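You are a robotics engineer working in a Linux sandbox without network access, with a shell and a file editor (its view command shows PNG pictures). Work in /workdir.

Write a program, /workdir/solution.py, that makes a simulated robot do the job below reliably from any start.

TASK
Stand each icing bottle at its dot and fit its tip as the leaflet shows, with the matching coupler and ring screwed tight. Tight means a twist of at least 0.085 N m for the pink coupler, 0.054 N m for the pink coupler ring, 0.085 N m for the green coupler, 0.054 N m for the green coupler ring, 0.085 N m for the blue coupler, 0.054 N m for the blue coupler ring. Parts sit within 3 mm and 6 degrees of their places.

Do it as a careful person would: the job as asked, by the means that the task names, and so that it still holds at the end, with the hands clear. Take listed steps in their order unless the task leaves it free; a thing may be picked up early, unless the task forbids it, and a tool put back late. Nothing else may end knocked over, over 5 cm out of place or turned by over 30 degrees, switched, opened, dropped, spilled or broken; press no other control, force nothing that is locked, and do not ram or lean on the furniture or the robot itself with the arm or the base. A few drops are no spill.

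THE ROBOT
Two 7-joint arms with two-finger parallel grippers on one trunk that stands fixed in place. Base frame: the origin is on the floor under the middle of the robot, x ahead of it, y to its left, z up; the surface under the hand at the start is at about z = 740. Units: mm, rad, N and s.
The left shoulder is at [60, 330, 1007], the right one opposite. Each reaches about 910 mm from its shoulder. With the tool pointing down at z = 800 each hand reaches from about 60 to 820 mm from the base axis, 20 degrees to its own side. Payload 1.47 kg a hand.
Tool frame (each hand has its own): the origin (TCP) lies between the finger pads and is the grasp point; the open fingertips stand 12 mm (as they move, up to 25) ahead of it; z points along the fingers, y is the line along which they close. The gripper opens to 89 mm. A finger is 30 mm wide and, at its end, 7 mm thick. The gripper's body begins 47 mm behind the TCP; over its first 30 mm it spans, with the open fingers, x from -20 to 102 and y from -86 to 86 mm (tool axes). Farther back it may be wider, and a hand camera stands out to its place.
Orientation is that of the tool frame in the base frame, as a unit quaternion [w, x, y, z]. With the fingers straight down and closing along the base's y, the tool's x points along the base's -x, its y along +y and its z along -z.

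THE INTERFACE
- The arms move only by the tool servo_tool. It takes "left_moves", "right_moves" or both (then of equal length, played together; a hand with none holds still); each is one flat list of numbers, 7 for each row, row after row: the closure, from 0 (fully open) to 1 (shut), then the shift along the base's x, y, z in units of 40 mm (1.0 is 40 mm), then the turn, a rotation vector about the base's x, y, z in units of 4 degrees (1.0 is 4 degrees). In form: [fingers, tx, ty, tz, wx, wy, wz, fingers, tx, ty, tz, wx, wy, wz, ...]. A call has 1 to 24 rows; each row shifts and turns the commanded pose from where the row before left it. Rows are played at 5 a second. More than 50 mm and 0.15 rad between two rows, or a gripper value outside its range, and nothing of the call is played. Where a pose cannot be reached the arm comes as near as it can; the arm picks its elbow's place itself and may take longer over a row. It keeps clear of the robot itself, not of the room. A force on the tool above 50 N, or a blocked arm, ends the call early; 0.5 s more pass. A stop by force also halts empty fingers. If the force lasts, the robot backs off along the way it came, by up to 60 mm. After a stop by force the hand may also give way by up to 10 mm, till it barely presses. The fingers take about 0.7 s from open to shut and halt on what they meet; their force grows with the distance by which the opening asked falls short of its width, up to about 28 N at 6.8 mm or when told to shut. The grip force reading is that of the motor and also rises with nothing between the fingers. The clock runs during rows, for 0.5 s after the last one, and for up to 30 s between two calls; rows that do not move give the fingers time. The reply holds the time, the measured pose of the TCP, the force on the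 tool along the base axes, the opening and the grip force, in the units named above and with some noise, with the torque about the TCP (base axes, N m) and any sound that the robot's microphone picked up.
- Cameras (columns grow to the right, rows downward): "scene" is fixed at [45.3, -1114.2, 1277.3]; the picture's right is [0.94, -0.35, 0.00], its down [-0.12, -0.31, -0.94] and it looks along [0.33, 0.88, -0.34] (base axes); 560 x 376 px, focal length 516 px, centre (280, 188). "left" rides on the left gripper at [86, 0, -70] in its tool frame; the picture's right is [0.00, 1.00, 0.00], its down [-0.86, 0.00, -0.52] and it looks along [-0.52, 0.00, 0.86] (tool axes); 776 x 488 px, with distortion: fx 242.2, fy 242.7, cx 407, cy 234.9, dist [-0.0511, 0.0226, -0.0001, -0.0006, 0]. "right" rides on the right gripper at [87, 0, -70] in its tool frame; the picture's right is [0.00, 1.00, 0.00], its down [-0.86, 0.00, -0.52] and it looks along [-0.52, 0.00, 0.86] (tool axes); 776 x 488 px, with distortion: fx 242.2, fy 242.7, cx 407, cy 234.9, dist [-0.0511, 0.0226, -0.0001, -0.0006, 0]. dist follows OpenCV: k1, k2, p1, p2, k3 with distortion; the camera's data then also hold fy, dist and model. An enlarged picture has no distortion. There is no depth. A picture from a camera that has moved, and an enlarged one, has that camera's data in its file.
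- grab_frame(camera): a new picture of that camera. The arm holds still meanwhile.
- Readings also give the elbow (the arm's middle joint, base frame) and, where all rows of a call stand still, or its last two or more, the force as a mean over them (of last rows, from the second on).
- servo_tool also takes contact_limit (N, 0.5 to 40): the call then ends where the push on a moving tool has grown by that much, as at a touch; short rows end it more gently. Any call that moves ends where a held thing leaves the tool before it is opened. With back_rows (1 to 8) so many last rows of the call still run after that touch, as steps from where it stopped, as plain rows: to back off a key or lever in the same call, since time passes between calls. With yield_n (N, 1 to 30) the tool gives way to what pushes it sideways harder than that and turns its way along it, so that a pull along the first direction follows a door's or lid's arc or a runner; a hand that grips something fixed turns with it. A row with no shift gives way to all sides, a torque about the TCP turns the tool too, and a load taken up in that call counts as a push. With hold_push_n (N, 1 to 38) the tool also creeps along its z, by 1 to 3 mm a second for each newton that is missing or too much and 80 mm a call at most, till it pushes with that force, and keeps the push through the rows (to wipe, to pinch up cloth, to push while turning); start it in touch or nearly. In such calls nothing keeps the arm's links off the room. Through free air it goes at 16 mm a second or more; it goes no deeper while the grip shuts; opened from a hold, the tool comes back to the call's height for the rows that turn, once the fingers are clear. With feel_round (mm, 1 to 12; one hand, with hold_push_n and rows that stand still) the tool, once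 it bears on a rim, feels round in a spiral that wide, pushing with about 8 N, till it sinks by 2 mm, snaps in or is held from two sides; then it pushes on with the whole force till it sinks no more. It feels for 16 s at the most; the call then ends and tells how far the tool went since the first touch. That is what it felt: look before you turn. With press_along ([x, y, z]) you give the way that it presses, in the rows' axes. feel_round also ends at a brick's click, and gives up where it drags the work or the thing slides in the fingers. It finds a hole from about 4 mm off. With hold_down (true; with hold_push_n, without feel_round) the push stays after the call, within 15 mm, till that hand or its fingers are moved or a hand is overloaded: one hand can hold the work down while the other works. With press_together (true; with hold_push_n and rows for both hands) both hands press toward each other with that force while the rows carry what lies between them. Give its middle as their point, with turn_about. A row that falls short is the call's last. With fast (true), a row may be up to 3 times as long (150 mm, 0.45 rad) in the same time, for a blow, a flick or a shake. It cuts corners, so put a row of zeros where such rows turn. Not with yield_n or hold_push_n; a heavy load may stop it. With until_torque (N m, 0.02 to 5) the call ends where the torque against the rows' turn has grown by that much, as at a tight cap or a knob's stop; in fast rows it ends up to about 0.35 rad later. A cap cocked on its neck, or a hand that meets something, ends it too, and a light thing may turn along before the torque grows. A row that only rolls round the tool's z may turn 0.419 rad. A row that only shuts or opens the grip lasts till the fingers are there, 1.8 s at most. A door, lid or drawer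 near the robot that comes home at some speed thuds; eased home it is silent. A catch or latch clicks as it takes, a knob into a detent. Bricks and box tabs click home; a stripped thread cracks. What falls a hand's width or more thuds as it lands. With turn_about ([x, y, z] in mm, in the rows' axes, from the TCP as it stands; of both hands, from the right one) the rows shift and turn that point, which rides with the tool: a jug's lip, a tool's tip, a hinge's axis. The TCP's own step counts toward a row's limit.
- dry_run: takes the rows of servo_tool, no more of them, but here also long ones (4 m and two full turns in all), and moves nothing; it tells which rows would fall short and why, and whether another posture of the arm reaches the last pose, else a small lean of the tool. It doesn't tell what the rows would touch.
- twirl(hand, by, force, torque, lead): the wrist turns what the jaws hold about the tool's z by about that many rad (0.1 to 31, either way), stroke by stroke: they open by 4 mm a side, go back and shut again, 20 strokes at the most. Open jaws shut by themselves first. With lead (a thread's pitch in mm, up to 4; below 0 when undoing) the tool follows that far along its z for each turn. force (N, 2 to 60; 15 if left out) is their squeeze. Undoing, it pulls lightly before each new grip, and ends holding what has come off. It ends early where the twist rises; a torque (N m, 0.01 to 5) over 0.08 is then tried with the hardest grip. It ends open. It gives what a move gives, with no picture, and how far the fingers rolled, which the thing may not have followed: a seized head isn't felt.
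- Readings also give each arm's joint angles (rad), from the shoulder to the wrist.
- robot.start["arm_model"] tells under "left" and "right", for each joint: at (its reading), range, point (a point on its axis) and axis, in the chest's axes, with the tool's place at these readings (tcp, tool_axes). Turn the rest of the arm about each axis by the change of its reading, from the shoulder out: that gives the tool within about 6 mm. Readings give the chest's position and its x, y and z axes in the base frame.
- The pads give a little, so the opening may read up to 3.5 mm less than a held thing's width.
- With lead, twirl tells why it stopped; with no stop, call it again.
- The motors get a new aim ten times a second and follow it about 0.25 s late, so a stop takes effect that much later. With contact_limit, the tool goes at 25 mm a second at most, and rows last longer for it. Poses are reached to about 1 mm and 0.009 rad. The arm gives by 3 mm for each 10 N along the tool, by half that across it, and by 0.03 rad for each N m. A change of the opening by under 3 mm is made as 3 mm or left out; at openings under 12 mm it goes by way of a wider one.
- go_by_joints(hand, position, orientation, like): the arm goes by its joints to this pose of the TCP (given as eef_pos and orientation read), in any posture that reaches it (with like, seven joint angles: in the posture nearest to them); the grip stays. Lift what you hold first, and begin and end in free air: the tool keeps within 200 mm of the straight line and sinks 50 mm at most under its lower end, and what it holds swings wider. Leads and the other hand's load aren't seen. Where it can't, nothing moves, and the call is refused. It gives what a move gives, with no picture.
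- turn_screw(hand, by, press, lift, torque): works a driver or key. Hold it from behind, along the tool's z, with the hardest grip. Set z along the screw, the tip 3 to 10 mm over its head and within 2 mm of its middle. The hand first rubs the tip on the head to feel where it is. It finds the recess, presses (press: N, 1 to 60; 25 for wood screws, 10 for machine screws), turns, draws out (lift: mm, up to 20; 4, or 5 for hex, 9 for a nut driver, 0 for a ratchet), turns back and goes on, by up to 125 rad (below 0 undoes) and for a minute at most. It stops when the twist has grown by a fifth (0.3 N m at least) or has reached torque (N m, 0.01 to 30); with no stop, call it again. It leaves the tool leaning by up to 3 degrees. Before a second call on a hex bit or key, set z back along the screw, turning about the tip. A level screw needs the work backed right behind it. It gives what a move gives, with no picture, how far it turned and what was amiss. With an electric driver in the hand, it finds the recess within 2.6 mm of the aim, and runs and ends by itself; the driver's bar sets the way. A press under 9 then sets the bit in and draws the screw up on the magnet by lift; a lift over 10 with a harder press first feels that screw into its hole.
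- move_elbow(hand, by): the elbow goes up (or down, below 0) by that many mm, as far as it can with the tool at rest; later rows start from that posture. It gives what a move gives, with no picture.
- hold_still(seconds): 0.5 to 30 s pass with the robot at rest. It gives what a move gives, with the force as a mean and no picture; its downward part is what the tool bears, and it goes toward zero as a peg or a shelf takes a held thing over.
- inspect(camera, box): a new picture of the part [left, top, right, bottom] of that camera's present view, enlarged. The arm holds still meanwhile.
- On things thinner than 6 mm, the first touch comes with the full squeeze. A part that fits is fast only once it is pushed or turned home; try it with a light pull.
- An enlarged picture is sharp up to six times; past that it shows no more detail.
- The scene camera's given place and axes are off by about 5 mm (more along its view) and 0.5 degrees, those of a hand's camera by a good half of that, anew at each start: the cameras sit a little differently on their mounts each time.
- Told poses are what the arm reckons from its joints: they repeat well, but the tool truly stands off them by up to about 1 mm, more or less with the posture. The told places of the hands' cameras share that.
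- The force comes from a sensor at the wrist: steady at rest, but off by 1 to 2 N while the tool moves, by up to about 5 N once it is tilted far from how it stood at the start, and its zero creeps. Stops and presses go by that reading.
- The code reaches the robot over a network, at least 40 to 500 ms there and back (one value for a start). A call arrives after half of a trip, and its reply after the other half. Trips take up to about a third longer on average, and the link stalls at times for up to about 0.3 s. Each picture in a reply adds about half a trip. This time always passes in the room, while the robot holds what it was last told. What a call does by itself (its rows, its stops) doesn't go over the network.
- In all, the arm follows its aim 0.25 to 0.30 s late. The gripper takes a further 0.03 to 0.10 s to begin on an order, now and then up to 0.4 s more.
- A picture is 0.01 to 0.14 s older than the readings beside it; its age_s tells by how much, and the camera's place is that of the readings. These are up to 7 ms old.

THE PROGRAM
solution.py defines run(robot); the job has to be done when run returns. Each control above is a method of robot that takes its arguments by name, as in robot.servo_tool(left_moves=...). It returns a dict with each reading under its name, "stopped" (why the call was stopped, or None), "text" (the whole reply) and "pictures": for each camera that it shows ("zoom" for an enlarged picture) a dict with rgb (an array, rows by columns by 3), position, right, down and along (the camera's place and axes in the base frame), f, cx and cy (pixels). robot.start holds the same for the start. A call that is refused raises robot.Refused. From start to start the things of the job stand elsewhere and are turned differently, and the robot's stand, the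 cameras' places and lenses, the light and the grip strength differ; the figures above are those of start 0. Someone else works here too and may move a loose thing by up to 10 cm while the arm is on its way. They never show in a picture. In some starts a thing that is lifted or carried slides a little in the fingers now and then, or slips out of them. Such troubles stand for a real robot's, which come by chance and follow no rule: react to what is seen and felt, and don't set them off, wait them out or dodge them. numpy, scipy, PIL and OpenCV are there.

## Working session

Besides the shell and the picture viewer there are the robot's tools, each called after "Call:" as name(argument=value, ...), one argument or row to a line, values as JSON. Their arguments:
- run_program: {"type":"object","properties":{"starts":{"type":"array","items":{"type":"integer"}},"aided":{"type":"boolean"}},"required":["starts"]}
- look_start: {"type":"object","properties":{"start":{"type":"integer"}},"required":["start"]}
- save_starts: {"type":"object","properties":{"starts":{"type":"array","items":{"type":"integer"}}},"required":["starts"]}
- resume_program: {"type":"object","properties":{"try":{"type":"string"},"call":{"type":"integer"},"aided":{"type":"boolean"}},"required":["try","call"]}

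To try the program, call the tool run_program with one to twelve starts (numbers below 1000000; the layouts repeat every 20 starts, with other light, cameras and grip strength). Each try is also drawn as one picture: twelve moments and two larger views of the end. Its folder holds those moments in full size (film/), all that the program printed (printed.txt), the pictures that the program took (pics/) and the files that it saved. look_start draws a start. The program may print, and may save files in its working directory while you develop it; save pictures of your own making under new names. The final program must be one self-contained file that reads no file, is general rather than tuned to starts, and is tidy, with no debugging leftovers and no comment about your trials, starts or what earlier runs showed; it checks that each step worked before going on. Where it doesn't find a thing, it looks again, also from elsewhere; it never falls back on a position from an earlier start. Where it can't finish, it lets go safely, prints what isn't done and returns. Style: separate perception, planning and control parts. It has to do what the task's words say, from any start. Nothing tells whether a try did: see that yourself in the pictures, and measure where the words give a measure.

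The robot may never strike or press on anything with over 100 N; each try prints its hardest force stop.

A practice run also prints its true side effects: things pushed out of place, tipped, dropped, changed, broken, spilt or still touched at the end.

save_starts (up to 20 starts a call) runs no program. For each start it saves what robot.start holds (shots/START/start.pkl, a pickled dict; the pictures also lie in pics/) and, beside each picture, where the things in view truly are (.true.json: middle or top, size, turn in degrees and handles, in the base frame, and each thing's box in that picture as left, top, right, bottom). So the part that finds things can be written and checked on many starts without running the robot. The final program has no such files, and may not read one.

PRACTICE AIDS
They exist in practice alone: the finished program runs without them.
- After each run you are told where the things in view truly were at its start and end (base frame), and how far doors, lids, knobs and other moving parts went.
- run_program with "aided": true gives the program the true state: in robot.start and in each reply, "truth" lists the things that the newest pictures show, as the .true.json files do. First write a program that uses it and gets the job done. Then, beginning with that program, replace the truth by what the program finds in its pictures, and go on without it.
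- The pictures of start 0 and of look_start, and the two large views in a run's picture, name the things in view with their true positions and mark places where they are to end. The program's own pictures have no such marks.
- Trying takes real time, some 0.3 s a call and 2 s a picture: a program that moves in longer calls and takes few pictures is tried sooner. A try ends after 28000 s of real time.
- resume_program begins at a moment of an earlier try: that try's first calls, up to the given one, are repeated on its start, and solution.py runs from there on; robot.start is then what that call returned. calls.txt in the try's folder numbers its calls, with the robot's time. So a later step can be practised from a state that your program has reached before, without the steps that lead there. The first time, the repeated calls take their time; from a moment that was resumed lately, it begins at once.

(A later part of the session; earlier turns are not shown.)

```bash
cd /workdir && cat src/36_scene.py src/40_planning.py
```

```text
@dataclass(frozen=True)
class Berth:
    """Where a part is to be set down: on its place in the stand, or on the table on its way there."""
    point: np.ndarray      # for the middle of its foot
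    home: bool = False
    yaw: float = None      # of a square opening
    lead_in: float = 0.0   # how far above the point its foot first has to fit round or into something
    lean: float = 0.0      # at which it is let go on the table


class Scene:
    """What is known of the table, the stand and the parts."""
    CELL = 10.0

    def __init__(self):
        self.parts = [Part(step, colour) for step in LEAFLET_STEPS for colour in COLOURS]
        self.stand = self.stand_pose = None
        self.fixtures = np.zeros((0, 3))
        self.bare = np.zeros((0, 3))
        self.wall = None   # its y; it stands to the left

    def placed(self, without=None):
        """The parts whose places are known."""
        return [part for part in self.parts if part is not without and part.pose is not None and not part.lost]

    def things(self, without=None):
        """The bodies whose places are known, with their poses."""
        return [(part.solid, part.pose) for part in self.placed(without)] + [(self.stand, self.stand_pose)]

    def below(self, part):
        """The parts that have to be in place before this one, from the bottle up."""
        return [other for other in self.parts[:self.parts.index(part)] if other.colour == part.colour]

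    def stack_tops(self):
        """Of each stack the topmost part, and the next one if that has got lost and may be there."""
        tops = []
        for colour in COLOURS:
            stack = [part for part in self.parts if part.colour == colour]
            count = sum(part.mounted for part in stack)
            tops += stack[:count][-1:] + [part for part in stack[count:count + 1] if part.lost]
        return tops

    def seat(self, part):
        """The pose that the part is to end in."""
        return self.stand_pose @ Pose(self.stand.pocket(part.colour) + UP * part.kind.seat)

    def berth(self, part):
        kind = part.kind
        return Berth(self.seat(part).origin + UP * (kind.entry - kind.seat), True,
                     self.stand_pose.yaw if part.solid.square else None, kind.approach - kind.entry)

    def move_stand(self, pose):
        for part in self.parts:
            if part.mounted:
                part.pose = pose @ self.stand_pose.inverse() @ part.pose
        self.stand_pose = pose

    def on_stand(self, place, margin=0.0):
        return np.all(np.abs(self.stand_pose.inward([*place[:2], TABLE])[:2]) < StandBody.HALF + margin)

    def surface_at(self, place):
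        return np.array([place[0], place[1], TABLE + (StandBody.TOP if self.on_stand(place) else 0)])

    def taken(self, place, by):
        """Whether another part or one of the stand's dots is known to be at the place."""
        dot = self.stand_pose.outward([self.stand.places[by.colour], StandBody.DOT_Y, 0])
        return flat_distance(place, dot) < 6 or any(
            flat_distance(place, part.middle) < part.solid.radius + 4 for part in self.placed(without=by))

    def follow_stand(self, views):
        """Find the stand in the views, where it was or elsewhere; returns whether it is seen."""
        pose = self.stand_pose
        match = refine(views, self.stand, pose, pose, [2, 2, 0, 0, 0, 0.02], self.things()[:-1], 3)
        if match.edges > 0.35 and match.paint > 0.5:
            return True
        found = find_stand(views)
        if found:
            self.move_stand(found[1])
        return bool(found)

    def review(self, view):
        """Follow the stand and the loose parts in this view, in case someone has moved them."""
        if flat_distance(self.stand_pose.origin, view.hand.origin) < 350:
            self.follow_stand([view])
        for part in self.placed():
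            if part.mounted or flat_distance(part.middle, view.hand.origin) > 250:
                continue
            match = match_near(view, part, part.pose, self.things(without=part), 5)
            if not convincing(part, match):
                match = find_part([view], part, self, part.middle, 130)
                if match:
                    part.pose = match.pose

    def map_table(self, views):
        """Find the bare table, and take whatever else stands on it or behind it as a fixture."""
        grid = level_grid(TABLE_LOW, TABLE_HIGH, self.CELL, TABLE)
        wood = np.max([view.sample(view.paint("wood"), grid) for view in views], axis=0) > 0.5
        wood = cv2.morphologyEx(wood.astype(np.uint8), cv2.MORPH_OPEN, np.ones((3, 3)))
        _, labels, stats, _ = cv2.connectedComponentsWithStats(wood, connectivity=4)
        table = (labels == 1 + np.argmax(stats[1:, cv2.CC_STAT_AREA])).astype(np.uint8)
        for body, pose in self.things():
            cells = (pose.outward(body.skin)[:, 1::-1] - TABLE_LOW[::-1]) / self.CELL
            footprint = cv2.fillConvexPoly(np.zeros_like(table), cv2.convexHull(np.round(cells).astype(np.int32)), 1)
            table |= cv2.dilate(footprint, np.ones((3, 3)))
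        table = cv2.morphologyEx(table, cv2.MORPH_CLOSE, np.ones((5, 5)))
        self.bare = grid[cv2.erode(table, np.ones((11, 11)), borderValue=0) > 0]
        front = TABLE_LOW[0] + self.CELL * np.argmax(table.sum(1) > 0.5 * table.sum(1).max())
        self.wall = TABLE_HIGH[1] - self.CELL * np.argmax(table.sum(0)[::-1] > 0.4 * table.sum(0).max())
        # Things such as the leaflet lean back from their foot. Small patches only lie hidden behind a bottle.
        blocked = (table == 0) & (grid[..., 0] > front + 60) & (grid[..., 1] < self.wall)
        blocked = cv2.morphologyEx(blocked.astype(np.uint8), cv2.MORPH_OPEN, np.ones((7, 7))) > 0
        depth = cv2.distanceTransform(1 - table, cv2.DIST_L2, 5) * self.CELL
        leaning = blocked & (depth < 200)
        slope = grid[leaning] + UP * np.minimum(2 * depth[leaning], 270)[:, None]
        wall = [[x, self.wall, z] for x in np.arange(0, 1000, 20) for z in TABLE + np.arange(0, 500, 20)]
        self.fixtures = np.concatenate([slope, wall])


# ======================================================================================
# Planning: which hand takes a part, how it holds it, and along which way
# ======================================================================================

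class Reach:
    """Where one arm can hold its hand."""
    LENGTH, HAND, WRIST, ROLL = 649.0, 247.0, 76.0, 2.6

    def __init__(self, shoulder):
        self.shoulder = shoulder

    def spare(self, stance):
        """How much farther the arm could stretch."""
        along = stance.pose.axes[:, 2]
        span = stance.point - self.HAND * along - self.shoulder
        return self.LENGTH - math.hypot(span @ along, np.linalg.norm(np.cross(span, along)) - self.WRIST)

    def outward(self, point):
        return bearing(point - self.shoulder)

    def headings(self, point, first=None, count=24):
        """Those of `count` evenly spread headings to which the wrist can roll at this point."""
        outward = self.outward(point)
        rolls = wrapped((0 if first is None else first - outward) + np.arange(count) * 2 * math.pi / count)
        return outward + rolls[np.abs(rolls) < self.ROLL]


class Linkage:
    """The joints of one arm. The robot moves them as little as it can, which tells where the elbow will go."""

    def __init__(self, model, chest):
        self.zero, self.axes = np.array(model["at"]), np.array(model["axis"])
        self.points = np.array(model["point"]) + chest
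        self.tool = Pose(np.array(model["tcp"]) + chest, np.transpose(model["tool_axes"]))

    def _posture(self, angles):
        """The tool's pose, its Jacobian (m and rad), and how far the elbow stands out to its own side."""
        link, points, axes = Pose(), [], []
        for point, axis, angle in zip(self.points, self.axes, angles - self.zero):
            points.append(link.outward(point))
            axes.append(link.axes @ axis)
            turn = rotation(axis * angle)
            link = link @ Pose(point - turn @ point, turn)
        tool = link @ self.tool
        jacobian = np.hstack([np.cross(axes, tool.origin - points) / 1000, axes]).T
        return tool, jacobian, points[3][1] * np.sign(points[0][1])

    def _moved(self, angles, goal):
        for _ in range(2):
            tool, jacobian, _ = self._posture(angles)
            error = np.concatenate([(goal.origin - tool.origin) / 1000, rotation_vector(goal.axes @ tool.axes.T)])
            angles = angles + jacobian.T @ np.linalg.solve(jacobian @ jacobian.T + 1e-4 * np.eye(6), error)
        return angles

    def sway(self, angles, stances):
        """How far the elbow stands out at most while the hand goes through the stances."""
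        postures = itertools.accumulate((stance.pose for stance in stances), self._moved, initial=angles)
        return max(self._posture(posture)[2] for posture in postures)

    def tucked(self, angles):
        """Joint angles for the same pose of the tool with the elbow a little farther in."""
        tool, jacobian, _ = self._posture(angles)
        idle = 0.15 * np.linalg.svd(jacobian)[2][-1]
        return self._moved(min(angles + idle, angles - idle, key=lambda posture: self._posture(posture)[2]), tool)


@dataclass
class Transfer:
    """One way for one hand to take a part to a berth."""
    side: str
    grasp: Stance
    opening: float
    berth: Berth
    setting: Stance
    cost: float


def box_gaps(points, pose, boxes):
    """How far each box, given in the frame of the pose, is from the table and from the nearest point."""
    local = pose.inward(points)
    local = local[np.all((local > boxes[:, 0].min(0) - 40) & (local < boxes[:, 1].max(0) + 40), axis=1), None]
    outside = np.maximum(np.maximum(boxes[:, 0] - local, local - boxes[:, 1]), 0)
    return np.minimum(np.sqrt(np.min(np.sum(outside ** 2, axis=2), axis=0, initial=40 ** 2)), bottoms(pose, boxes) - TABLE)


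def bottoms(pose, boxes):
    return pose.origin[2] + np.minimum(boxes[:, 0] * pose.axes[2], boxes[:, 1] * pose.axes[2]).sum(1)


def grip_stance(part, pose, heading, tilt, rise=0.0):
    """The stance in which the fingertips close on the part, with their lower corner clear of its ground."""
    kind, hand = part.kind, Stance(np.zeros(3), heading, tilt).pose
    ground = np.min(pose.outward(part.solid.skin)[:, 2])
    if pose.lean < 0.5:
        spot = pose.outward(UP * (kind.grip + rise + 6))
    else:
        spot = pose.outward(UP * (kind.grip + 4))
    pinch = [-np.clip(12 * tilt, -9, 9), 0, fingertip_reach(kind.width) - 6]
    stance = Stance(spot - hand.outward(pinch), heading, tilt)
    return stance.shifted(UP * max(0, ground + 2 - bottoms(stance.pose, hand_boxes(kind.width)[:8]).min()))


def slant(hold):
    """The tilt of the hand at which the part that it holds stands upright."""
    return math.atan2(hold.axes[0, 2], -hold.axes[2, 2])


def setting_stance(hold, point, heading):
    """The stance that stands a held part upright with its foot on the point."""
    return Stance(point - Stance(np.zeros(3), heading, slant(hold)).pose.outward(hold.origin), heading, slant(hold))


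def leaning_stances(part, hold, berth, heading):
    """The stances that bring a held part, at the berth's lean, onto the table or to just above it."""
    for tilt in {wrapped(slant(hold) + berth.lean), wrapped(slant(hold) - berth.lean)}:
        hand = Stance(np.zeros(3), heading, tilt).pose
        skin = (hand @ hold).outward(part.solid.skin)
        drop = max(0, skin[:, 2].min() + 2 - bottoms(hand, hand_boxes(part.kind.width + 12)[:8]).min())
        if drop < 9:
            yield Stance(berth.point - [*skin.mean(0)[:2], skin[:, 2].min() - drop], heading, tilt)


def square_heading(hold, yaw):
    """A heading at which the sides of the held part lie along the yaw."""
    return yaw - (setting_stance(hold, np.zeros(3), 0.0).pose @ hold).yaw


class Planner:
    TILTS = np.radians([0, 15, 30, 45, 60, -15, -30, -45])
    MARGINS = np.array([1.5, 4, 6, 6] * 2 + [8] * 6)  # for each of the hand's boxes
    HOVER = 22.0

    def __init__(self, scene, reaches):
        self.scene, self.reaches = scene, reaches

    def obstacles(self, without=None):
        return np.concatenate([pose.outward(body.skin) for body, pose in self.scene.things(without)]
                              + [self.scene.fixtures])

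    def effort(self, side, stance, opening, points, rise):
        """How awkward a stance is, from which the hand also has to rise; infinite if it will not do."""
        reach = self.reaches[side]
        spare = min(reach.spare(stance), reach.spare(stance.shifted(UP * rise)))
        if spare < 8 or not -0.8 < stance.tilt < 1.4:
            return math.inf
        gaps = box_gaps(points, stance.pose, hand_boxes(opening))
        if np.any(gaps < self.MARGINS):
            return math.inf
        roll = abs(stance.heading - reach.outward(stance.point))
        return np.sum(self.MARGINS / gaps) * 2 + 60 / spare + 5 * abs(stance.tilt) + 0.3 * roll

    def grasps(self, side, part, present, points):
        """The workable (effort, stance, opening) for taking the part, easiest first."""
        reach, pose, found = self.reaches[side], part.pose, []
        if 0.5 < pose.lean < 2.6:
            headings = reach.headings(part.middle, bearing(pose.axes[:, 2]), 2)
        else:
            headings = reach.headings(part.middle, *((pose.yaw, 4) if part.solid.square else ()))
        points = points[np.linalg.norm(points - part.middle, axis=1) < 350]
        for heading, tilt in itertools.product(headings, self.TILTS if pose.lean > 0.5 else self.TILTS[:5]):
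            stance = grip_stance(part, pose, heading, tilt)
            if box_gaps(part.skin, stance.pose, hand_boxes(part.kind.width)[8:]).min() < 4:
                continue
            for play, penalty in ((18, 0), (10, 3)):
                effort = self.effort(side, stance, part.kind.width + play, points, 115)
                if effort < math.inf:
                    found.append((effort + penalty + 0.4 * abs(heading - present.heading), stance, part.kind.width + play))
                    break
        return sorted(found, key=lambda entry: entry[0])

    def setting(self, side, part, hold, berth, present):
        """The least effort and the stance for setting a held part on the berth."""
        reach, points = self.reaches[side], self.obstacles(without=part)
        points = points[np.linalg.norm(points - berth.point, axis=1) < 400]
        if berth.home:
            square = () if berth.yaw is None else (square_heading(hold, berth.yaw), 4)
            stances = [setting_stance(hold, berth.point, heading) for heading in reach.headings(berth.point, *square)]
        else:
            stances = [stance for heading in reach.headings(berth.point, count=12)
                       for stance in leaning_stances(part, hold, berth, heading)]
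        rise = max(berth.lead_in + self.HOVER, TABLE + 125 - berth.point[2])
        return min(((self.effort(side, stance, part.kind.width + 12, points, rise)
                     + 0.4 * abs(stance.heading - present.heading), stance) for stance in stances),
                   key=lambda entry: entry[0], default=(math.inf, None))

    def transfers(self, part, stances, busy):
        """The ways to take the part home, best first; failing that, to a spot from where it can go on."""
        points = self.obstacles(without=part)
        grasps = {side: self.grasps(side, part, stances[side], points) for side in self.reaches}
        for berth in itertools.chain([self.scene.berth(part)], self.stopovers(part)):
            found = []
            for side in self.reaches:
                tried = set()
                for effort, grasp, opening in grasps[side]:
                    hold = grasp.pose.inverse() @ part.pose
                    if round(10 * slant(hold)) not in tried:
                        tried.add(round(10 * slant(hold)))
                        more, setting = self.setting(side, part, hold, berth, grasp)
                        found.append(Transfer(side, grasp, opening, berth, setting, effort + more + (side != busy)))
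            yield from sorted((plan for plan in found if plan.cost < math.inf), key=lambda plan: plan.cost)

    def stopovers(self, part):
        """Roomy berths on the table that both hands reach; those that right a fallen part come first."""
        spots = self.scene.bare[::7]
        room = cKDTree(self.obstacles(without=part)[:, :2]).query(spots[:, :2])[0]
        distance = np.max([np.linalg.norm((spots - reach.shoulder)[:, :2], axis=1)
                           for reach in self.reaches.values()], axis=0)
        costs, chosen = distance + 4 * np.maximum(100 - room, 0) + 1e4 * (room < 45), []
        for _ in range(4):
            chosen.append(spots[np.argmin(costs)])
            costs = costs + 1e4 * (np.linalg.norm(spots - chosen[-1], axis=1) < 70)
        leans = [0.0]
        if part.pose.lean > 0.5:
            on_its_side = (90, 105) if part.pose.lean > 2.6 else ()
            leans = [*np.radians([0, part.kind.rights / 2, part.kind.rights, *on_its_side]), part.pose.lean]
        for lean, spot in itertools.product(leans, chosen):
            yield Berth(spot, lean=lean)

    def route(self, side, start, goal, opening, part=None, hold=None):
        """Stances that take the hand, and what it holds, up, across and down to the goal."""
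        reach, points, boxes = self.reaches[side], self.obstacles(without=part), hand_boxes(opening)
        if part:
            skin = hold.outward(part.solid.skin)
            boxes = np.concatenate([boxes, [[skin.min(0), skin.max(0)]]])
        loose = [other.skin[:, 2].max() for other in self.scene.placed(without=part) if not other.mounted]
        floor = max(loose + [TABLE + 35]) + 20
        for rise, pull in sorted(itertools.product(range(0, 260, 20), (0, 80, 160)), key=sum):
            first, last = (end.shifted(UP * max(0, floor + rise - bottoms(end.pose, boxes).min())) for end in (start, goal))
            middle = Stance((first.point + last.point) / 2 - [pull, 0, 0], (first.heading + last.heading) / 2,
                            (first.tilt + last.tilt) / 2)
            way = first.steps_to(middle, 20, 0.15) + middle.steps_to(last, 20, 0.15)
            if all(reach.spare(stance) > 0 and box_gaps(points, stance.pose, boxes).min() > 15 for stance in way):
                return [first, middle, last, goal] if pull else [first, last, goal]
        raise Trouble("there is no clear way for the hand")

    def elbow_room(self, side):
        """How far the elbow may stand out; until the room has been seen, no farther than the shoulder."""
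        shoulder = abs(self.reaches[side].shoulder[1])
        if self.scene.wall is None:
            return shoulder + 15
        return np.clip(self.scene.wall - 135, shoulder + 10, shoulder + 150) if side == "left" else shoulder + 150

    def parking(self, side):
        """A stance out of the other hand's way and well above everything."""
        reach = self.reaches[side]
        aside = min(570.0, self.scene.wall - 140) if side == "left" else -570.0
        ahead = math.sqrt(max(330 ** 2 - (aside - reach.shoulder[1]) ** 2, 0))
        return Stance(np.array([reach.shoulder[0] + ahead, aside, TABLE + 270]), 0.0)

    def nearer_first(self, place, busy):
        return sorted(self.reaches,
                      key=lambda side: flat_distance(place, self.reaches[side].shoulder) - 120 * (side == busy))

    def above(self, side, place, height):
        """The point at that height over the table, as near to the place as the arm comfortably reaches."""
        shoulder = self.reaches[side].shoulder
        share = np.clip(flat_distance(place, shoulder), 330, 600) / flat_distance(place, shoulder)
        return np.array([*(shoulder + (place - shoulder) * share)[:2], TABLE + height])

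    def stand_views(self, busy):
        """Sides and stances from which to see the three stacks, with the camera on the side of the dots."""
        pose = self.scene.stand_pose
        side = self.nearer_first(pose.origin, busy)[0]
        point = self.above(side, pose.origin, 225)
        for turn in (0, 0.8, -0.8):
            heading = min(self.reaches[side].headings(point),
                          key=lambda heading: abs(wrapped(heading - pose.yaw + math.pi / 2 - turn)))
            yield side, Stance(point, heading)

    def lookouts(self, side):
        """Stances from which one hand sees its half of the table from all sides."""
        sign = 1 if side == "left" else -1
        for roll, x, y, z in ((135, 460, 230, 260), (81, 480, 130, 190), (27, 450, 250, 160),
                              (-27, 480, 200, 250), (-81, 460, 300, 200), (-135, 430, 220, 160)):
            point = np.array([x, sign * y, TABLE + z], float)
            yield Stance(point, self.reaches[side].outward(point) - sign * math.radians(roll))

    def search_stances(self, place, busy):
        """Sides, stances and radii from which to look for something that was last seen at the place."""
        sides = self.nearer_first(place, busy)
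        for roll, height, radius in ((0, 220, 220), (1.6, 250, 300), (-1.6, 250, 400)):
            point = self.above(sides[0], place, height)
            yield sides[0], Stance(point, self.reaches[sides[0]].outward(point) + roll), radius
        for side in sides:
            for stance in self.lookouts(side):
                yield side, stance, 1000

    def twirling(self, part, side, present):
        """The side and the upright stance for screwing the part down; the hand at work if it reaches well."""
        stances = {side: grip_stance(part, part.pose, present.heading, 0.0, 2)}
        for other, reach in self.reaches.items():
            stances.setdefault(other, grip_stance(part, part.pose, reach.outward(part.middle), 0.0, 2))
        best = max(stances, key=lambda s: min(self.reaches[s].spare(stances[s].shifted(UP * 60)), 12) + (s == side))
        return best, stances[best]
```

```bash
cd /workdir && cat src/50_control.py src/34_search.py; cat dev/rec.py
```

```text
# ======================================================================================
# Control: one arm with its gripper and its camera
# ======================================================================================

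class Arm:
    FULL_OPENING = 88.9

    def __init__(self, robot, side):
        self.robot, self.side, self.reading = robot, side, robot.start
        self.linkage = Linkage(robot.start["arm_model"][side], robot.start["chest position"])
        self.reach = Reach(self.linkage.points[0])
        self.camera = Camera(robot.start["pictures"][side], self.pose)
        self.opening = self.width   # asked of the fingers
        self.hold = None            # the pose of the held part in the tool frame
        self.taken_at = None        # the stance in which it was taken
        self._adopt_pose()

    def _read(self, name):
        return self.reading[f"{self.side}_{name}"]

    @property
    def pose(self):
        w, x, y, z = self._read("orientation")
        return Pose(self._read("eef_pos"), Rotation.from_quat([x, y, z, w]).as_matrix())

    @property
    def width(self):
        return self._read("width")

    @property
    def upright(self):
        return abs(self.stance.tilt) < 0.15

    def _adopt_pose(self):
        """Take the measured pose as the one that further rows start from."""
        self._aim = pose = self.pose
        rolled = self.reach.outward(pose.origin) + self._read("joint angles")[6] * (1 if self.side == "left" else -1)
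        heading = rolled + wrapped(bearing(pose.axes[:, 1]) + math.pi / 2 - rolled)
        forward = pose.axes[:, 2] @ [math.cos(heading), math.sin(heading), 0]
        self.stance = Stance(pose.origin, heading, math.atan2(forward, -pose.axes[2, 2]))

    def _rows(self, stances):
        closure, rows, last = float(np.clip(1 - self.opening / self.FULL_OPENING, 0, 1)), [], self._aim
        for stance in stances:
            pose = stance.pose
            turn = np.degrees(rotation_vector(pose.axes @ last.axes.T))
            rows += [closure, *map(float, (pose.origin - last.origin) / 40), *map(float, turn / 4)]
            last = pose
        return {f"{self.side}_moves": rows}

    def _play(self, stances, **options):
        """Play one row for each stance; returns why the robot stopped early, or None."""
        for first in range(0, len(stances), 24):
            batch = stances[first:first + 24]
            self.reading = self.robot.servo_tool(**self._rows(batch), **options)
            self.stance, self._aim = batch[-1], batch[-1].pose
            if self.reading["stopped"]:
                self._adopt_pose()
                return self.reading["stopped"]
            if np.linalg.norm(self.pose.origin - self.stance.point) > 8:
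                self._adopt_pose()
                return "the arm fell short"
        return None

    def _steps(self, goals, shift, turn):
        return [stance for last, goal in zip([self.stance, *goals], goals) for stance in last.steps_to(goal, shift, turn)]

    def can_follow(self, goals):
        try:
            return "every row is in reach" in self.robot.dry_run(**self._rows(self._steps(goals, 300, 1.5)[:24]))["text"]
        except self.robot.Refused:
            return False

    def follow(self, goals):
        """Move through the stances in straight lines, pausing at each."""
        stances, last = [], self.stance
        for goal in goals:
            if np.linalg.norm(goal.point - last.point) > 0.01 or (goal.heading, goal.tilt) != (last.heading, last.tilt):
                stances += last.steps_to(goal, 36, 0.13) + [goal]
            last = goal
        stopped = self._play(stances + [last]) if stances else None
        if stopped:
            raise Trouble(stopped)

    def settle(self, stance, spot=(0, 0, 0)):
        """Go to the stance and take out the remaining error at a spot of the tool frame."""
        self.follow([stance])
        for _ in range(3):
            error = stance.pose.outward(spot) - self.pose.outward(spot)
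            if np.abs(error).max() < 0.4:
                break
            self.follow([self.stance.shifted(0.7 * error)])

    def lower(self, depth, force, step):
        """Sink by `depth` in steps of this size; returns whether a touch of that force ended it."""
        goal = self.stance.shifted(-UP * depth)
        stopped = self._play(self.stance.steps_to(goal, step, 1) + [goal], contact_limit=force)
        if stopped and "changed by as much as was asked" not in stopped:
            raise Trouble(stopped)
        return bool(stopped)

    def set_opening(self, opening):
        if abs(opening - self.opening) > 0.5:
            self.opening = opening
            self._play([self.stance])

    def holds(self, part):
        return self.opening < self.width - 4 and abs(self.width - part.kind.width) < 4

    def twirl(self, angle, pitch, torque):
        """Screw what is between the fingers; returns whether the torque was met."""
        self.reading = self.robot.twirl(hand=self.side, by=angle, force=15, torque=torque, lead=math.copysign(pitch, angle))
        self.opening = self.width
        self._adopt_pose()
        return "rose to the torque" in (self.reading["stopped"] or "")

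    def elbow_sway(self, goals):
        return self.linkage.sway(np.array(self._read("joint angles")), self._steps(goals, 50, 0.2))

    def tuck_elbow(self, goals, room):
        """With the hand at rest, swing the elbow in until it will keep within `room` on the way to the goals."""
        stances, postures = self._steps(goals, 50, 0.2), [np.array(self._read("joint angles"))]
        sways = [self.linkage.sway(postures[0], stances)]
        while sways[-1] > room and len(postures) < 15:
            postures.append(self.linkage.tucked(postures[-1]))
            sways.append(self.linkage.sway(postures[-1], stances))
        if np.argmin(sways) > 0:
            try:
                self.reading = self.robot.go_by_joints(
                    hand=self.side, position=self._read("eef_pos"), orientation=self._read("orientation"),
                    like=postures[np.argmin(sways)].tolist())
            except self.robot.Refused:
                self.reading = self.robot.move_elbow(hand=self.side, by=150)
            self._adopt_pose()

    def look(self, points=None):
        """A view from the hand's camera, enlarged round the points if there are any."""
        if points is None:
            picture = self.robot.grab_frame(camera=self.side)["pictures"][self.side]
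        else:
            box = self.camera.box_around(self.pose, points)
            picture = self.robot.inspect(camera=self.side, box=box)["pictures"]["zoom"]
        return View(picture, self.camera, self.pose.origin, self.width)

TABLE_LOW, TABLE_HIGH = (130.0, -780.0), (1030.0, 780.0)


def paint_shares(views, paint, grid):
    """For each point of the grid, the share of the views of it that show the paint there."""
    total, weight = 0, 0.05
    for view in views:
        rays = view.pose.origin - grid
        steepness = np.maximum(rays[..., 2] / np.linalg.norm(rays, axis=2), 0) ** 2
        total = total + steepness * view.sample(view.paint(paint), grid)
        weight = weight + steepness * view.sample(view.clear(), grid)
    return total / weight


def peaks_of(response, floor):
    cells = np.argwhere((response == cv2.dilate(response, np.ones((9, 9)))) & (response > floor))
    return sorted(map(tuple, cells), key=lambda cell: -response[cell])


def sightings(views, paint, heights, size, centre, radius):
    """The places near `centre`, best first, where the views show a patch of this paint and size."""
    low, high = np.maximum(centre[:2] - radius - 40, TABLE_LOW), np.minimum(centre[:2] + radius + 40, TABLE_HIGH)
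    if np.any(high - low < 30):
        return []
    grids = [level_grid(low, high, 3.0, TABLE + height) for height in heights]
    share = np.mean([paint_shares(views, paint, grid) for grid in grids], axis=0)
    core, around = (cv2.GaussianBlur(share, (0, 0), size / 3.0 * k) for k in (0.7, 2.0))
    places = [grids[0][cell][:2] for cell in peaks_of(core - 0.8 * around, 0.01)]
    return [place for place in places if flat_distance(place, centre) < radius]


def find_stand(views):
    """The stand's body and pose, from three dots of different colours in a row; None if it is not seen."""
    dots = {colour: sightings(views, colour, [StandBody.TOP], 7, np.zeros(2), 1000)[:6] for colour in COLOURS}
    found = []
    for colours in itertools.permutations(COLOURS):
        for first, middle, last in itertools.product(*(dots[colour] for colour in colours)):
            in_row = flat_distance(first + last, 2 * middle) < 14
            if in_row and abs(flat_distance(first, last) - 2 * StandBody.PITCH) < 10:
                body = StandBody(colours)
                row = Pose.upright([*(first + middle + last) / 3, TABLE], bearing(last - first))
                pose = row @ Pose([0, -StandBody.DOT_Y, 0])
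                match = refine(views, body, pose, pose, [4, 4, 0, 0, 0, 0.04], reach=4)
                if match.edges > 0.35 and match.paint > 0.6:
                    found.append((match.score, body, match.pose))
    return max(found, key=lambda entry: entry[0])[1:] if found else None


def match_resting(views, part, place, others, fallen):
    """The best match for a part that stands near `place`, or, if it may have `fallen`, lies there."""
    families = [[part.resting(place, yaw) for yaw in part.solid.spins(15)]]
    for lean in part.kind.lying if fallen else ():
        yaws = np.radians(np.arange(0, 360, 15)) if lean < 180 else [0.0]
        families.append([part.resting(place, yaw, math.radians(lean)) for yaw in yaws])
    reach = 8 + part.solid.height / 8
    views = sorted((view for view in views if view.shows(place[None] + UP * 10, ())[0]),
                   key=lambda view: np.linalg.norm(view.pose.origin - place))[:4]
    matches = []
    for poses in families:
        rough = sweep(views, part.solid, poses, np.eye(3), (reach, reach, 0), others)
        matches.append(settle_match(views, part, rough.pose, others, reach / 5))
    return max(matches, key=lambda match: match.score)


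def settle_match(views, part, pose, others, reach):
    """Refine the pose of a part that rests on a level surface."""
    turns = part.solid.period > 0 or 0.5 < pose.lean < 2.6
    pivot = Pose(pose.outward(UP * part.solid.height / 2))
    return refine(views, part.solid, pose, pivot, [4, 4, 0, 0, 0, 0.15 * turns], others, reach)


def spun(part, pose):
    """The pose, and for a tip with teeth also those that differ from it only by their position."""
    return [pose] if part.solid.square else [pose @ Pose.upright((0, 0, 0), spin) for spin in part.solid.spins(10)]


def match_near(view, part, pose, others, reach):
    """The match for a resting part that is expected within `reach` of the pose."""
    rough = sweep([view], part.solid, spun(part, pose), np.eye(3), (reach, reach, 0), others)
    return settle_match([view], part, rough.pose, others, max(reach / 5, 1.2))


def level_frame(view, origin):
    """A frame with z up and y along the line on which the fingers close."""
    return Pose.upright(origin, bearing(view.hand.axes[:, 1]) - math.pi / 2)


def match_gripped(view, part, pose, others):
    """The match for a resting part on which the fingers have closed, bringing it to their middle."""
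    across = view.hand.axes[:, 1]
    frame = level_frame(view, pose.outward(UP * (part.kind.grip + 6)))
    pose = pose.shifted(across * ((view.hand.origin - frame.origin) @ across))
    rough = sweep([view], part.solid, spun(part, pose), frame.axes, (5, 0, 0), others)
    turns = part.solid.period > 0 or 0.5 < pose.lean < 2.6
    return refine([view], part.solid, rough.pose, frame, [3, 0.1, 0, 0, 0, 0.1 * turns], others, 1.2)


def match_held(view, part, pose, others):
    """The match for a part that may have slid up or down, or swung, between the fingers."""
    pinch = level_frame(view, view.hand.outward([0, 0, fingertip_reach(part.kind.width) - 8]))
    stayed = refine([view], part.solid, pose, pinch, [0.2, 0.1, 0.2, 0, 0.005, 0], others, 1.2)
    rough = sweep([view], part.solid, [pose], pinch.axes, (0, 0, 10), others)
    slid = refine([view], part.solid, rough.pose, pinch, [0.2, 0.1, 3, 0, 0.02, 0], others, 1.5)
    match = slid if slid.edges > stayed.edges + 0.1 else stayed
    if match.edges < 0.42:
        swings = [pinch @ Pose(axes=rotation([0, angle, 0])) @ pinch.inverse() @ pose for angle in np.arange(-6, 7) * 0.05]
        rough = sweep([view], part.solid, swings, pinch.axes, (0, 0, 10), others)
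        swung = refine([view], part.solid, rough.pose, pinch, [0.5, 0.1, 3, 0, 0.05, 0], others, 1.5)
        match = swung if swung.edges > match.edges + 0.1 else match
    return match


def match_seated(view, part, seat, others):
    """The match for a part on its place in the stand, which may stand higher than its seat."""
    frame = level_frame(view, seat.origin)
    rough = sweep([view], part.solid, spun(part, seat.shifted(UP * 4)), frame.axes, (0, 3, 8), others)
    return refine([view], part.solid, rough.pose, frame, [0.3, 1, 3, 0, 0, 0.1 * bool(part.solid.period)], others, 1.5)


def convincing(part, match):
    """Bare metal mirrors what is round it, so good edges count even without the paint."""
    beyond_doubt = match.edges > (0.38 if part.paint == "steel" else 0.5)
    return match.seen > 0.3 and match.edges > 0.3 and (match.paint > 0.3 or beyond_doubt)


def find_part(views, part, scene, centre, radius, fallen=False):
    """Search the views for a loose part within `radius` of `centre`; None if it is not seen."""
    others = scene.things(without=part)
    heights = {"bottle": (15, 40), "coupler": (8, 20), "ring": (8,), "tip": (5, 15)}[part.step]
    places = sightings(views, part.paint, (1,) if part.paint == "steel" else heights, part.solid.radius, centre, radius)
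    places = [place for place in places if not scene.taken(place, part)][:6 if part.paint == "steel" else 3]
    matches = [match_resting(views, part, scene.surface_at(place), others, fallen) for place in places]
    matches = [match for match in matches if convincing(part, match)]
    return max(matches, key=lambda match: match.score, default=None)
# ---- development recorder ----
import pickle as _pk, time as _tm, traceback as _tb, builtins as _bi
_LOG=[]; _EP=[]; _T={}; _ST=dict(n=0,t=0.0,pics=0); _DETAIL=open('detail.txt','w')
_TN={'gold':'gold star tip','copper':'copper leaf tip','steel':'steel round tip'}
def _tname(p): return {'bottle':f'{p.colour} icing bottle','coupler':f'{p.colour} coupler','ring':f'{p.colour} coupler ring','tip':_TN.get(p.paint)}[p.step]
def _d(*a): _bi.print(f"[{_ST['n']} {_ST['t']:.0f}s]",*a,file=_DETAIL,flush=True)
def print(*a): _bi.print(f"[{_ST['n']}]",*[str(x)[:150] for x in a]); _d('PRINT',*a)
np.set_printoptions(suppress=True,precision=1,linewidth=200)
class _Rec:
    def __init__(s,robot):
        s._r=robot; s.start=robot.start; s.Refused=robot.Refused
        for t in robot.start.get('truth') or []: _T[t['name']]=t
    def __getattr__(s,name):
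        def call(**k):
            try: r=getattr(s._r,name)(**k)
            except s.Refused as e:
                _LOG.append((name,k,str(e))); _d('REFUSED',name,e); raise
            _ST['n']+=1; _ST['t']=r.get('time',_ST['t'])
            for t in r.get('truth') or []: _T[t['name']]=dict(t,call=_ST['n'])
            e={a:b for a,b in r.items() if a!='pictures'}; e['pictures']={}
            for c,p in (r.get('pictures') or {}).items():
                p['index']=_ST['pics']; _ST['pics']+=1
                e['pictures'][c]={a:b for a,b in p.items() if a!='rgb'}
            _LOG.append((name,k,e))
            if r.get('stopped') and 'as much as was asked' not in r['stopped'] and name!='twirl': _d('STOP',name,r['stopped'])
            if name=='dry_run' and 'every row is in reach' not in r['text']: _d('DRY',r['text'][:300].replace('\n',' '))
            if name=='twirl': h=k['hand']; _d('twirl',k['by'],r['fingers rolled'],r.get('strokes'),r['stopped'],r[h+'_eef_pos'],r[h+'_wrist_force'],r[h+'_torque'])
            if k.get('contact_limit') and r.get('stopped'):
                h='left' if 'left_moves' in k else 'right'; _d('touch',r[h+'_eef_pos'],r[h+'_wrist_force'])
            if name=='go_by_joints': h=k['hand']; _d('tuck',h,np.array(r[h+'_elbow']),np.round(r[h+'_joint angles'],1),np.round(k['like'],1))
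            extra=[l for l in r['text'].split('\n') if 'sound' in l or 'heard' in l]
            if extra: _d('SOUND',extra)
            return r
        return call
_vi=View.__init__
def _vinit(s,picture,camera,tcp,width): _vi(s,picture,camera,tcp,width); s.index=picture.get('index'); s.width=width
View.__init__=_vinit
def _pp(p): return (p.origin,p.axes)
def _watch(name):
    f=globals()[name]
    def g(view,part,pose,others,*a):
        m=f(view,part,pose,others,*a); t=_T.get(_tname(part)); err=''
        if t and t.get('call')==_ST['n']:
            mid=m.pose.outward(UP*part.solid.height/2); err=f"err {view.hand.axes.T@(mid-t['centre'])} tilt {t['tilt']}"
        else: t=None
        if view.focal[0]>250:
            _d(name,part.name,f'pic {view.index} e{m.edges:.2f} p{m.paint:.2f} s{m.seen:.2f} moved',view.hand.axes.T@(m.pose.origin-pose.origin),np.degrees(view.hand.axes.T@rotation_vector(m.pose.axes@pose.axes.T)),err)
        names={id(p.solid):(p.step,p.colour) for p in _ST['job'].scene.parts}
        _EP.append(dict(f=name,pic=view.index,width=view.width,side=_ST['job'].arm.side,part=(part.step,part.colour),pose=_pp(pose),others=[(names.get(id(b)),_pp(p)) for b,p in others],args=a,result=_pp(m.pose),score=(m.edges,m.paint,m.seen),truth=t,call=_ST['n']))
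        return m
    globals()[name]=g
for _n in ('match_near','match_held','match_seated','match_gripped'): _watch(_n)
def _trace(name,show):
    f=getattr(Job,name)
    def g(s,*a,**k):
        _ST['job']=s; t0=_tm.process_time(); r=f(s,*a,**k); _d(name,show(s,r,*a),f'cpu {_tm.process_time()-t0:.1f}'); return r
    setattr(Job,name,g)
def _st(s): return f'{s.point} h{math.degrees(s.heading):.0f} t{math.degrees(s.tilt):.0f}'
_trace('choose',lambda s,r,p:f'{p.name} {r.side} {_st(r.grasp)} o{r.opening} -> {_st(r.setting)} home={r.berth.home} c{r.cost:.1f}')
_trace('check_stand',lambda s,r:' '.join(p.name for p in s.scene.stack_tops()))
_trace('survey',lambda s,r,a:f'wall {s.scene.wall} '+' '.join(f"{p.name}:"+('MISSING' if p.pose is None else (f"{flat_distance(p.middle,_T[_tname(p)]['centre']):.0f}" if _tname(p) in _T else 'ok')) for p in s.scene.parts))
_trace('search',lambda s,r,p:f"{p.name} {p.middle} lean {math.degrees(p.pose.lean):.0f} truth {_T.get(_tname(p))}")
_trace('advance',lambda s,r,p:f'{p.name} done={p.done}')
_run=run
Job.ATTEMPTS=4
def run(robot):
    try: _run(_Rec(robot))
    except Exception:
        _bi.print(_tb.format_exc()[-900:]); _d(_tb.format_exc())
    j=_ST.get('job'); _bi.print(f"calls {_ST['n']} time {_ST['t']:.0f}")
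    cams={s:(_pp(a.camera.correction),a.camera.cast) for s,a in j.arms.items()}
    start={a:b for a,b in robot.start.items() if a!='pictures'}; start['pictures']={c:dict(p) for c,p in robot.start['pictures'].items()}
    _pk.dump(dict(start=start,log=_LOG,episodes=_EP,cams=cams,colours=list(j.scene.stand.places) if j.scene.stand else None),open('log.pkl','wb'))
```

```bash
cd /workdir && cat src/30_views.py src/32_fit.py
```

```text
# ======================================================================================
# Perception: pictures, camera calibration and the fitting of models to pictures
# ======================================================================================

WOOD_CHROMA = np.array([0.24, 0.44], np.float32)


def ramp(value, low, high):
    return np.clip((value - low) / (high - low), 0, 1)


PAINTS = {  # how much a pixel looks like each paint, from log(R/G), log(G/B) and brightness
    "pink": lambda a, b, light: ramp(a, 0.3, 0.45) * ramp(a - b, 0.25, 0.5),
    "green": lambda a, b, light: ramp(-a, 0.0, 0.2) * ramp(b, 0.25, 0.45),
    "blue": lambda a, b, light: ramp(-a - b, 0.05, 0.3) * ramp(-b, -0.15, 0.0) * ramp(-a, -0.05, 0.05),
    "gold": lambda a, b, light: ramp(b, 0.66, 0.9) * ramp(a, 0.15, 0.28) * ramp(0.2 * b - a, -0.36, -0.28),
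    "copper": lambda a, b, light: ramp(a - 0.2 * b, 0.29, 0.38) * ramp(b - a, -0.15, 0.0),
    "white": lambda a, b, light: ramp(-np.abs(b - 0.05), -0.3, -0.2) * ramp(-np.abs(a - 0.05), -0.25, -0.15),
    "wood": lambda a, b, light: ramp(-np.abs(a - 0.27), -0.25, -0.2) * ramp(b, 0.2, 0.26) * ramp(light, 3.6, 3.8),
}


def camera_pose(picture):
    u, _, vt = np.linalg.svd(np.column_stack([picture["right"], picture["down"], picture["along"]]))
    return Pose(picture["position"], u @ vt)


class Camera:
    """A hand camera: its told mount, the correction to that mount, and its colour cast."""

    def __init__(self, picture, hand):
        self.mount = hand.inverse() @ camera_pose(picture)
        self.correction = Pose()
        self.cast = np.zeros(2, np.float32)
        self.size = np.array(picture["rgb"].shape[1::-1])
        self.focal = np.array([picture["f"], picture["fy"]])
        self.centre = np.array([picture["cx"], picture["cy"]]) - 0.5
        self.distortion = np.array(picture["dist"], float)
        self.matrix = np.array([[self.focal[0], 0, self.centre[0]], [0, self.focal[1], self.centre[1]], [0, 0, 1]])
        self.straighten = cv2.initUndistortRectifyMap(self.matrix, self.distortion, None, self.matrix,
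                                                      tuple(self.size), cv2.CV_32FC1)

    def box_around(self, hand, points):
        """The part of the picture, taken from this pose of the hand, that holds the points."""
        local = (hand @ self.mount @ self.correction).inward(points)
        local[:, 2] = np.maximum(local[:, 2], 20)
        pixels = cv2.projectPoints(local, np.zeros(3), np.zeros(3), self.matrix, self.distortion)[0][:, 0]
        half = self.size / 2 * np.clip(np.max(np.ptp(pixels, axis=0) / self.size), 1 / 5, 0.98)
        middle = np.clip((pixels.min(0) + pixels.max(0)) / 2, half + 1, self.size - half - 1)
        return [int(v) for v in (*(middle - half), *(middle + half))]


class View:
    """One picture of a hand camera, as a pinhole picture with a known pose."""

    def __init__(self, picture, camera, tcp, width):
        self.camera = camera
        self.hand = Pose(tcp, camera_pose(picture).axes @ camera.mount.axes.T)
        self.told = self.hand @ camera.mount
        self.focal = np.array([picture["f"], picture.get("fy", picture["f"])])
        self.centre = np.array([picture["cx"], picture["cy"]]) - 0.5
        self.rgb = picture["rgb"]
        if "dist" in picture:
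            self.rgb = cv2.remap(self.rgb, *camera.straighten, cv2.INTER_CUBIC, borderMode=cv2.BORDER_REPLICATE)
        self.size = np.array(self.rgb.shape[1::-1])
        self._fingers = hand_boxes(width)[:10]
        self._cache = {}

    @property
    def pose(self):
        return self.told @ self.camera.correction

    def project(self, points):
        local = self.pose.inward(points)
        return local[..., :2] / np.maximum(local[..., 2:], 1e-3) * self.focal + self.centre

    def rays(self, pixels):
        flat = (pixels - self.centre) / self.focal
        return np.concatenate([flat, np.ones_like(flat[..., :1])], -1)

    def pixels_per_mm(self, point):
        return self.focal[0] / max(self.pose.inward(point)[2], 20)

    def sample(self, image, points):
        pixels = np.clip(self.project(points), -10, 5000).astype(np.float32)
        return cv2.remap(image, pixels, None, cv2.INTER_LINEAR)

    def behind_hand(self, points):
        eye = self.hand.inward(self.pose.origin)
        rays = (self.hand.inward(points) - eye)[:, None, None]
        crossings = (self._fingers - eye) / np.where(np.abs(rays) < 1e-6, 1e-6, rays)
        enter, leave = crossings.min(2).max(2), crossings.max(2).min(2)
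        return ((enter < np.minimum(leave, 1)) & (leave > 0)).any(1)

    def shows(self, points, things):
        """Which points are in the picture and hidden neither by the hand nor by the things."""
        pixels = self.project(points)
        shown = np.all((pixels > 3) & (pixels < self.size - 4), axis=1) & ~self.behind_hand(points)
        for body, pose in things:
            if shown.any():
                shown[shown] = ~body.hides(pose.inward(points[shown]), pose.inward(self.pose.origin))
        return shown

    def _cached(self, key, make):
        if key not in self._cache:
            self._cache[key] = make()
        return self._cache[key]

    def clear(self):
        """A mask of the pixels that the hand does not cover."""
        def make():
            pixels = np.stack(np.meshgrid(*(np.arange(3, n, 6.0) for n in self.size)), -1)
            covered = self.behind_hand(self.pose.outward(self.rays(pixels).reshape(-1, 3) * 500))
            covered = cv2.dilate(covered.reshape(pixels.shape[:2]).astype(np.float32), np.ones((3, 3)))
            return 1 - cv2.resize(covered, tuple(self.size), interpolation=cv2.INTER_NEAREST)
        return self._cached("clear", make)

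    def channels(self, blur):
        """Log(R/G), log(G/B) and log brightness, smoothed by `blur` pixels."""
        red, green, blue = cv2.split(np.log(cv2.GaussianBlur(self.rgb.astype(np.float32), (0, 0), blur) + 6))
        return red - green - self.camera.cast[0], green - blue - self.camera.cast[1], (red + green + blue) / 3

    def paint(self, name):
        """How much each pixel looks like the paint, from 0 to 1."""
        def make():
            return self._steel() if name == "steel" else PAINTS[name](*self.channels(0.8))
        return self._cached(name, lambda: make() * self.clear())

    def _steel(self):
        """Steel mirrors the table; only its level faces show, as narrow patches greyer than the wood."""
        scale = self.focal[0] / (self.pose.origin[2] - TABLE)
        a, b, _ = self.channels(max(0.7, 0.4 * scale))
        around = cv2.morphologyEx(b, cv2.MORPH_CLOSE, np.ones((2 * round(7 * scale) + 1,) * 2))
        neutral = cv2.erode(ramp(-np.abs(a - 0.17), -0.3, -0.2), np.ones((5, 5)))
        return ramp(around - b, 0.06, 0.2) * ramp(around, 0.25, 0.35) * ramp(-around, -0.9, -0.75) * neutral

    def contrast(self, blur):
        """The products (xx, xy, yy) of the gradients, scaled so that any clear edge peaks near 1."""
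        def make():
            tensor = 0
            for channel, weight in zip(self.channels(blur), (1.5, 1.0, 0.7)):
                dx, dy = (cv2.Scharr(channel, -1, *order, scale=weight * blur / 12.8) for order in ((1, 0), (0, 1)))
                tensor = tensor + cv2.merge([dx * dx, dx * dy, dy * dy])
            strongest = cv2.dilate(tensor[..., 0] + tensor[..., 2], np.ones((2 * round(blur * 1.2) + 1,) * 2))
            return tensor / (strongest + 0.08 ** 2)[..., None]
        return self._cached(blur, make)


def level_colours(camera, views):
    """Set the camera's colour cast so that the table top has its usual colour."""
    camera.cast = np.zeros(2, np.float32)
    chroma = []
    for view in views:
        a, b, light = (channel[::4, ::4] for channel in view.channels(1.0))
        wooden = (a > 0.05) & (a < 0.6) & (b > 0.24) & (b < 1) & (light > 4) & (view.clear()[::4, ::4] > 0)
        chroma.append(np.column_stack([a[wooden], b[wooden]]))
    camera.cast = (np.median(np.concatenate(chroma), axis=0) - WOOD_CHROMA).astype(np.float32)


def level_grid(low, high, spacing, z):
    x, y = np.meshgrid(np.arange(low[0], high[0], spacing), np.arange(low[1], high[1], spacing), indexing="ij")
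    return np.dstack([x, y, np.full(x.shape, z)])


def grain_matches(views, reach):
    """Patches of the table's grain found in two views: the views, both rays and a weight matrix."""
    middle = np.mean([view.pose.origin for view in views], axis=0)
    grid = level_grid(middle - 420, middle + 420, 1.0, TABLE)
    half, margin, tops = 22, 60, []
    for view in views:
        grain = view.sample(view.channels(0.6)[2], grid)
        steep = np.linalg.norm(grid - view.pose.origin, axis=2) < 1.7 * (view.pose.origin[2] - TABLE)
        usable = ((view.sample(view.paint("wood"), grid) > 0.3) & steep).astype(np.uint8)
        tops.append((cv2.GaussianBlur(grain, (0, 0), 1.0) - cv2.GaussianBlur(grain, (0, 0), 5),
                     cv2.erode(cv2.medianBlur(usable, 5), np.ones((57, 57)), borderValue=0)))
    matches = []
    for (i, (first, first_usable)), (j, (second, second_usable)) in itertools.combinations(enumerate(tops), 2):
        cells = np.argwhere((first_usable & second_usable)[margin:-margin:30, margin:-margin:30]) * 30 + margin
        for x, y in cells:
            wide = half + reach
            scores = cv2.matchTemplate(second[x - wide:x + wide + 1, y - wide:y + wide + 1],
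                                       first[x - half:x + half + 1, y - half:y + half + 1], cv2.TM_CCOEFF_NORMED)
            _, best, _, (v, u) = cv2.minMaxLoc(scores)
            if best < 0.6 or min(u, v) == 0 or max(u, v) == 2 * reach:
                continue
            s = scores[u - 1:u + 2, v - 1:v + 2].astype(float)
            twist = (s[2, 0] + s[0, 2] - s[2, 2] - s[0, 0]) / 4
            curve = np.array([[2 * s[1, 1] - s[0, 1] - s[2, 1], twist], [twist, 2 * s[1, 1] - s[1, 0] - s[1, 2]]])
            if np.linalg.eigvalsh(curve)[0] < 1e-3:
                continue
            shift = np.linalg.solve(curve, [(s[2, 1] - s[0, 1]) / 2, (s[1, 2] - s[1, 0]) / 2]) + [u - reach, v - reach]
            matches.append((i, j, views[i].rays(views[i].project(grid[x, y])),
                            views[j].rays(views[j].project(grid[x, y] + [*shift, 0])),
                            np.linalg.cholesky(curve / (1.02 - best)).T))
    return matches


def calibrate(camera, views):
    """Correct the camera's mount so that all views agree on the grain of the table top."""
    told_axes = np.array([view.told.axes for view in views])
    told_origins = np.array([view.told.origin for view in views])
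    scale = np.concatenate([[5] * 3, [0.01] * 3, np.tile([0.15] * 3 + [0.0006] * 3, len(views))])
    unknowns = np.zeros(len(scale))

    def misfit(values, first, second, first_rays, second_rays, weights):
        mount, play = (values * scale)[:6], (values * scale)[6:].reshape(-1, 6)
        axes = Rotation.from_rotvec(play[:, 3:]).as_matrix() @ told_axes @ rotation(mount[3:])
        origins = told_origins + told_axes @ mount[:3] + play[:, :3]

        def on_table(index, rays):
            rays = np.einsum("nij,nj->ni", axes[index], rays)
            return origins[index, :2] + rays[:, :2] * (TABLE - origins[index, 2:]) / rays[:, 2:]

        gaps = np.einsum("nij,nj->ni", weights, on_table(first, first_rays) - on_table(second, second_rays)) / 0.15
        return np.concatenate([0.5 * (np.sign(gaps) * np.sqrt(np.log1p(gaps ** 2))).ravel(), values])

    for reach in (16, 4):
        matches = grain_matches(views, reach)
        if len(matches) < 20:
            return False
        columns = [np.array(column) for column in zip(*matches)]
        unknowns = least_squares(misfit, unknowns, args=columns, max_nfev=40).x
        camera.correction = Pose(unknowns[:3] * scale[:3], rotation(unknowns[3:6] * scale[3:6]))
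    return True


@dataclass
class Match:
    """A body laid over pictures, with the shares of its edges and of its paint that they bear out."""
    pose: Pose
    edges: float = 0.0
    paint: float = 0.0
    seen: float = 0.0

    @property
    def score(self):
        return self.edges + self.paint


def edge_probes(view, body, pose, others):
    """The body's visible edge points with their normals and lengths in the picture."""
    middles, spans = body.edges(pose.inward(view.pose.origin))
    middles, spans = pose.outward(middles), spans @ pose.axes.T
    shown = view.shows(middles, [(body, pose), *others])
    middles, spans = middles[shown], spans[shown]
    along = view.project(middles + spans / 2) - view.project(middles - spans / 2)
    lengths = np.linalg.norm(along, axis=1) + 1e-9
    return middles, along[:, ::-1] * [1, -1] / lengths[:, None], lengths


def edge_strength(tensors, normals):
    x, y = normals[..., 0], normals[..., 1]
    return tensors[..., 0] * x * x + 2 * tensors[..., 1] * x * y + tensors[..., 2] * y * y


def blur_for(pixels):
    return 0.8 * 2 ** int(np.clip(round(math.log2(pixels / 0.8)), 0, 3))


def best_shift(views, body, pose, shifts, coarseness, others):
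    """Try the body at each shift from the pose and return the best match."""
    edges, paint, length, area, seen = np.zeros(len(shifts)), np.zeros(len(shifts)), 1e-9, 1e-9, 0.0
    for view in views:
        points, paints = body.faces(pose.inward(view.pose.origin))
        points = pose.outward(points)
        shown = view.shows(points, [(body, pose), *others])
        if shown.mean() < 0.15:
            continue
        scale = view.pixels_per_mm(pose.origin)
        for name in set(paints[shown]):
            paint += scale * view.sample(view.paint(name), points[shown & (paints == name)] + shifts[:, None]).sum(1)
        area += scale * shown.sum()
        seen += shown.mean()
        points, normals, lengths = edge_probes(view, body, pose, others)
        if len(points):
            tensors = view.sample(view.contrast(blur_for(coarseness * scale)), points + shifts[:, None])
            edges += edge_strength(tensors, normals) @ lengths
            length += lengths.sum()
    best = int(np.argmax(edges / length + paint / area))
    return Match(pose.shifted(shifts[best]), edges[best] / length, paint[best] / area, seen)


def sweep(views, body, poses, axes, reach, others=()):
    """The best match among the poses, each shifted by up to `reach` along the given axes."""
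    step = max(reach) / (6 if np.count_nonzero(reach) > 1 else 14)
    spans = [np.arange(-round(r / step), round(r / step) + 1) * step for r in reach]
    shifts = np.array(list(itertools.product(*spans))) @ axes.T
    return max((best_shift(views, body, pose, shifts, 0.6 * step, others) for pose in poses), key=lambda m: m.score)


def edge_gaps(view, points, normals, reach):
    """How far (pixels, along the normals) the nearest clear edges lie from the points, and their strength."""
    blur = blur_for(reach / 4)
    steps = np.linspace(-reach - 2 * blur, reach + 2 * blur, 33)
    pixels = view.project(points)[:, None] + normals[:, None] * steps[:, None]
    tensors = cv2.remap(view.contrast(blur), pixels.astype(np.float32), None, cv2.INTER_CUBIC)
    strength = edge_strength(tensors, normals[:, None])
    before, here, after = strength[:, :-2], strength[:, 1:-1], strength[:, 2:]
    peaks = np.where((here > before) & (here >= after), here, 0) * np.exp(-(steps[1:-1] / (reach + blur)) ** 2)
    best = (np.arange(len(points)), np.argmax(peaks, axis=1))
    between = (after - before)[best] / np.maximum(2 * (2 * here - before - after)[best], 1e-6)
    return steps[1:-1][best[1]] + np.clip(between, -0.5, 0.5) * (steps[1] - steps[0]), peaks[best]


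def refine(views, body, pose, frame, spread, others=(), reach=2.0):
    """Pull the body's edges onto those of the pictures.

    The body moves along and about the axes of `frame`; `spread` says for each of these six
    motions how far it may be expected to go.
    """
    spread, motion, start = np.array(spread, float), np.zeros(6), pose
    for window in reach * np.array([1, 0.8, 0.6, 0.4, 0.3, 0.2]):
        normal, pull = np.eye(6), -motion
        for view in views:
            points, normals, lengths = edge_probes(view, body, pose, others)
            if len(points) < 5:
                continue
            scale = view.pixels_per_mm(pose.origin)
            tolerance = max(window * scale, 1.2)
            gaps, strength = edge_gaps(view, points, normals, tolerance)
            ways = np.concatenate([np.broadcast_to(frame.axes.T[:, None], (3, len(points), 3)),
                                   np.cross(frame.axes.T[:, None], points - frame.origin)])
            slopes = np.sum((view.project(points + ways * 1e-3) - view.project(points)) * normals, -1).T * 1e3 * spread
            weights = strength / (1 + (2 * gaps / tolerance) ** 2) * lengths / (6 * scale * (0.3 + 0.1 * scale) ** 2)
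            normal += slopes.T @ (slopes * weights[:, None])
            pull = pull + slopes.T @ (gaps * weights)
        motion = motion + np.linalg.solve(normal, pull)
        pose = frame @ Pose(motion[:3] * spread[:3], rotation(motion[3:] * spread[3:])) @ frame.inverse() @ start
    return best_shift(views, body, pose, np.zeros((1, 3)), 0.3, others)
```

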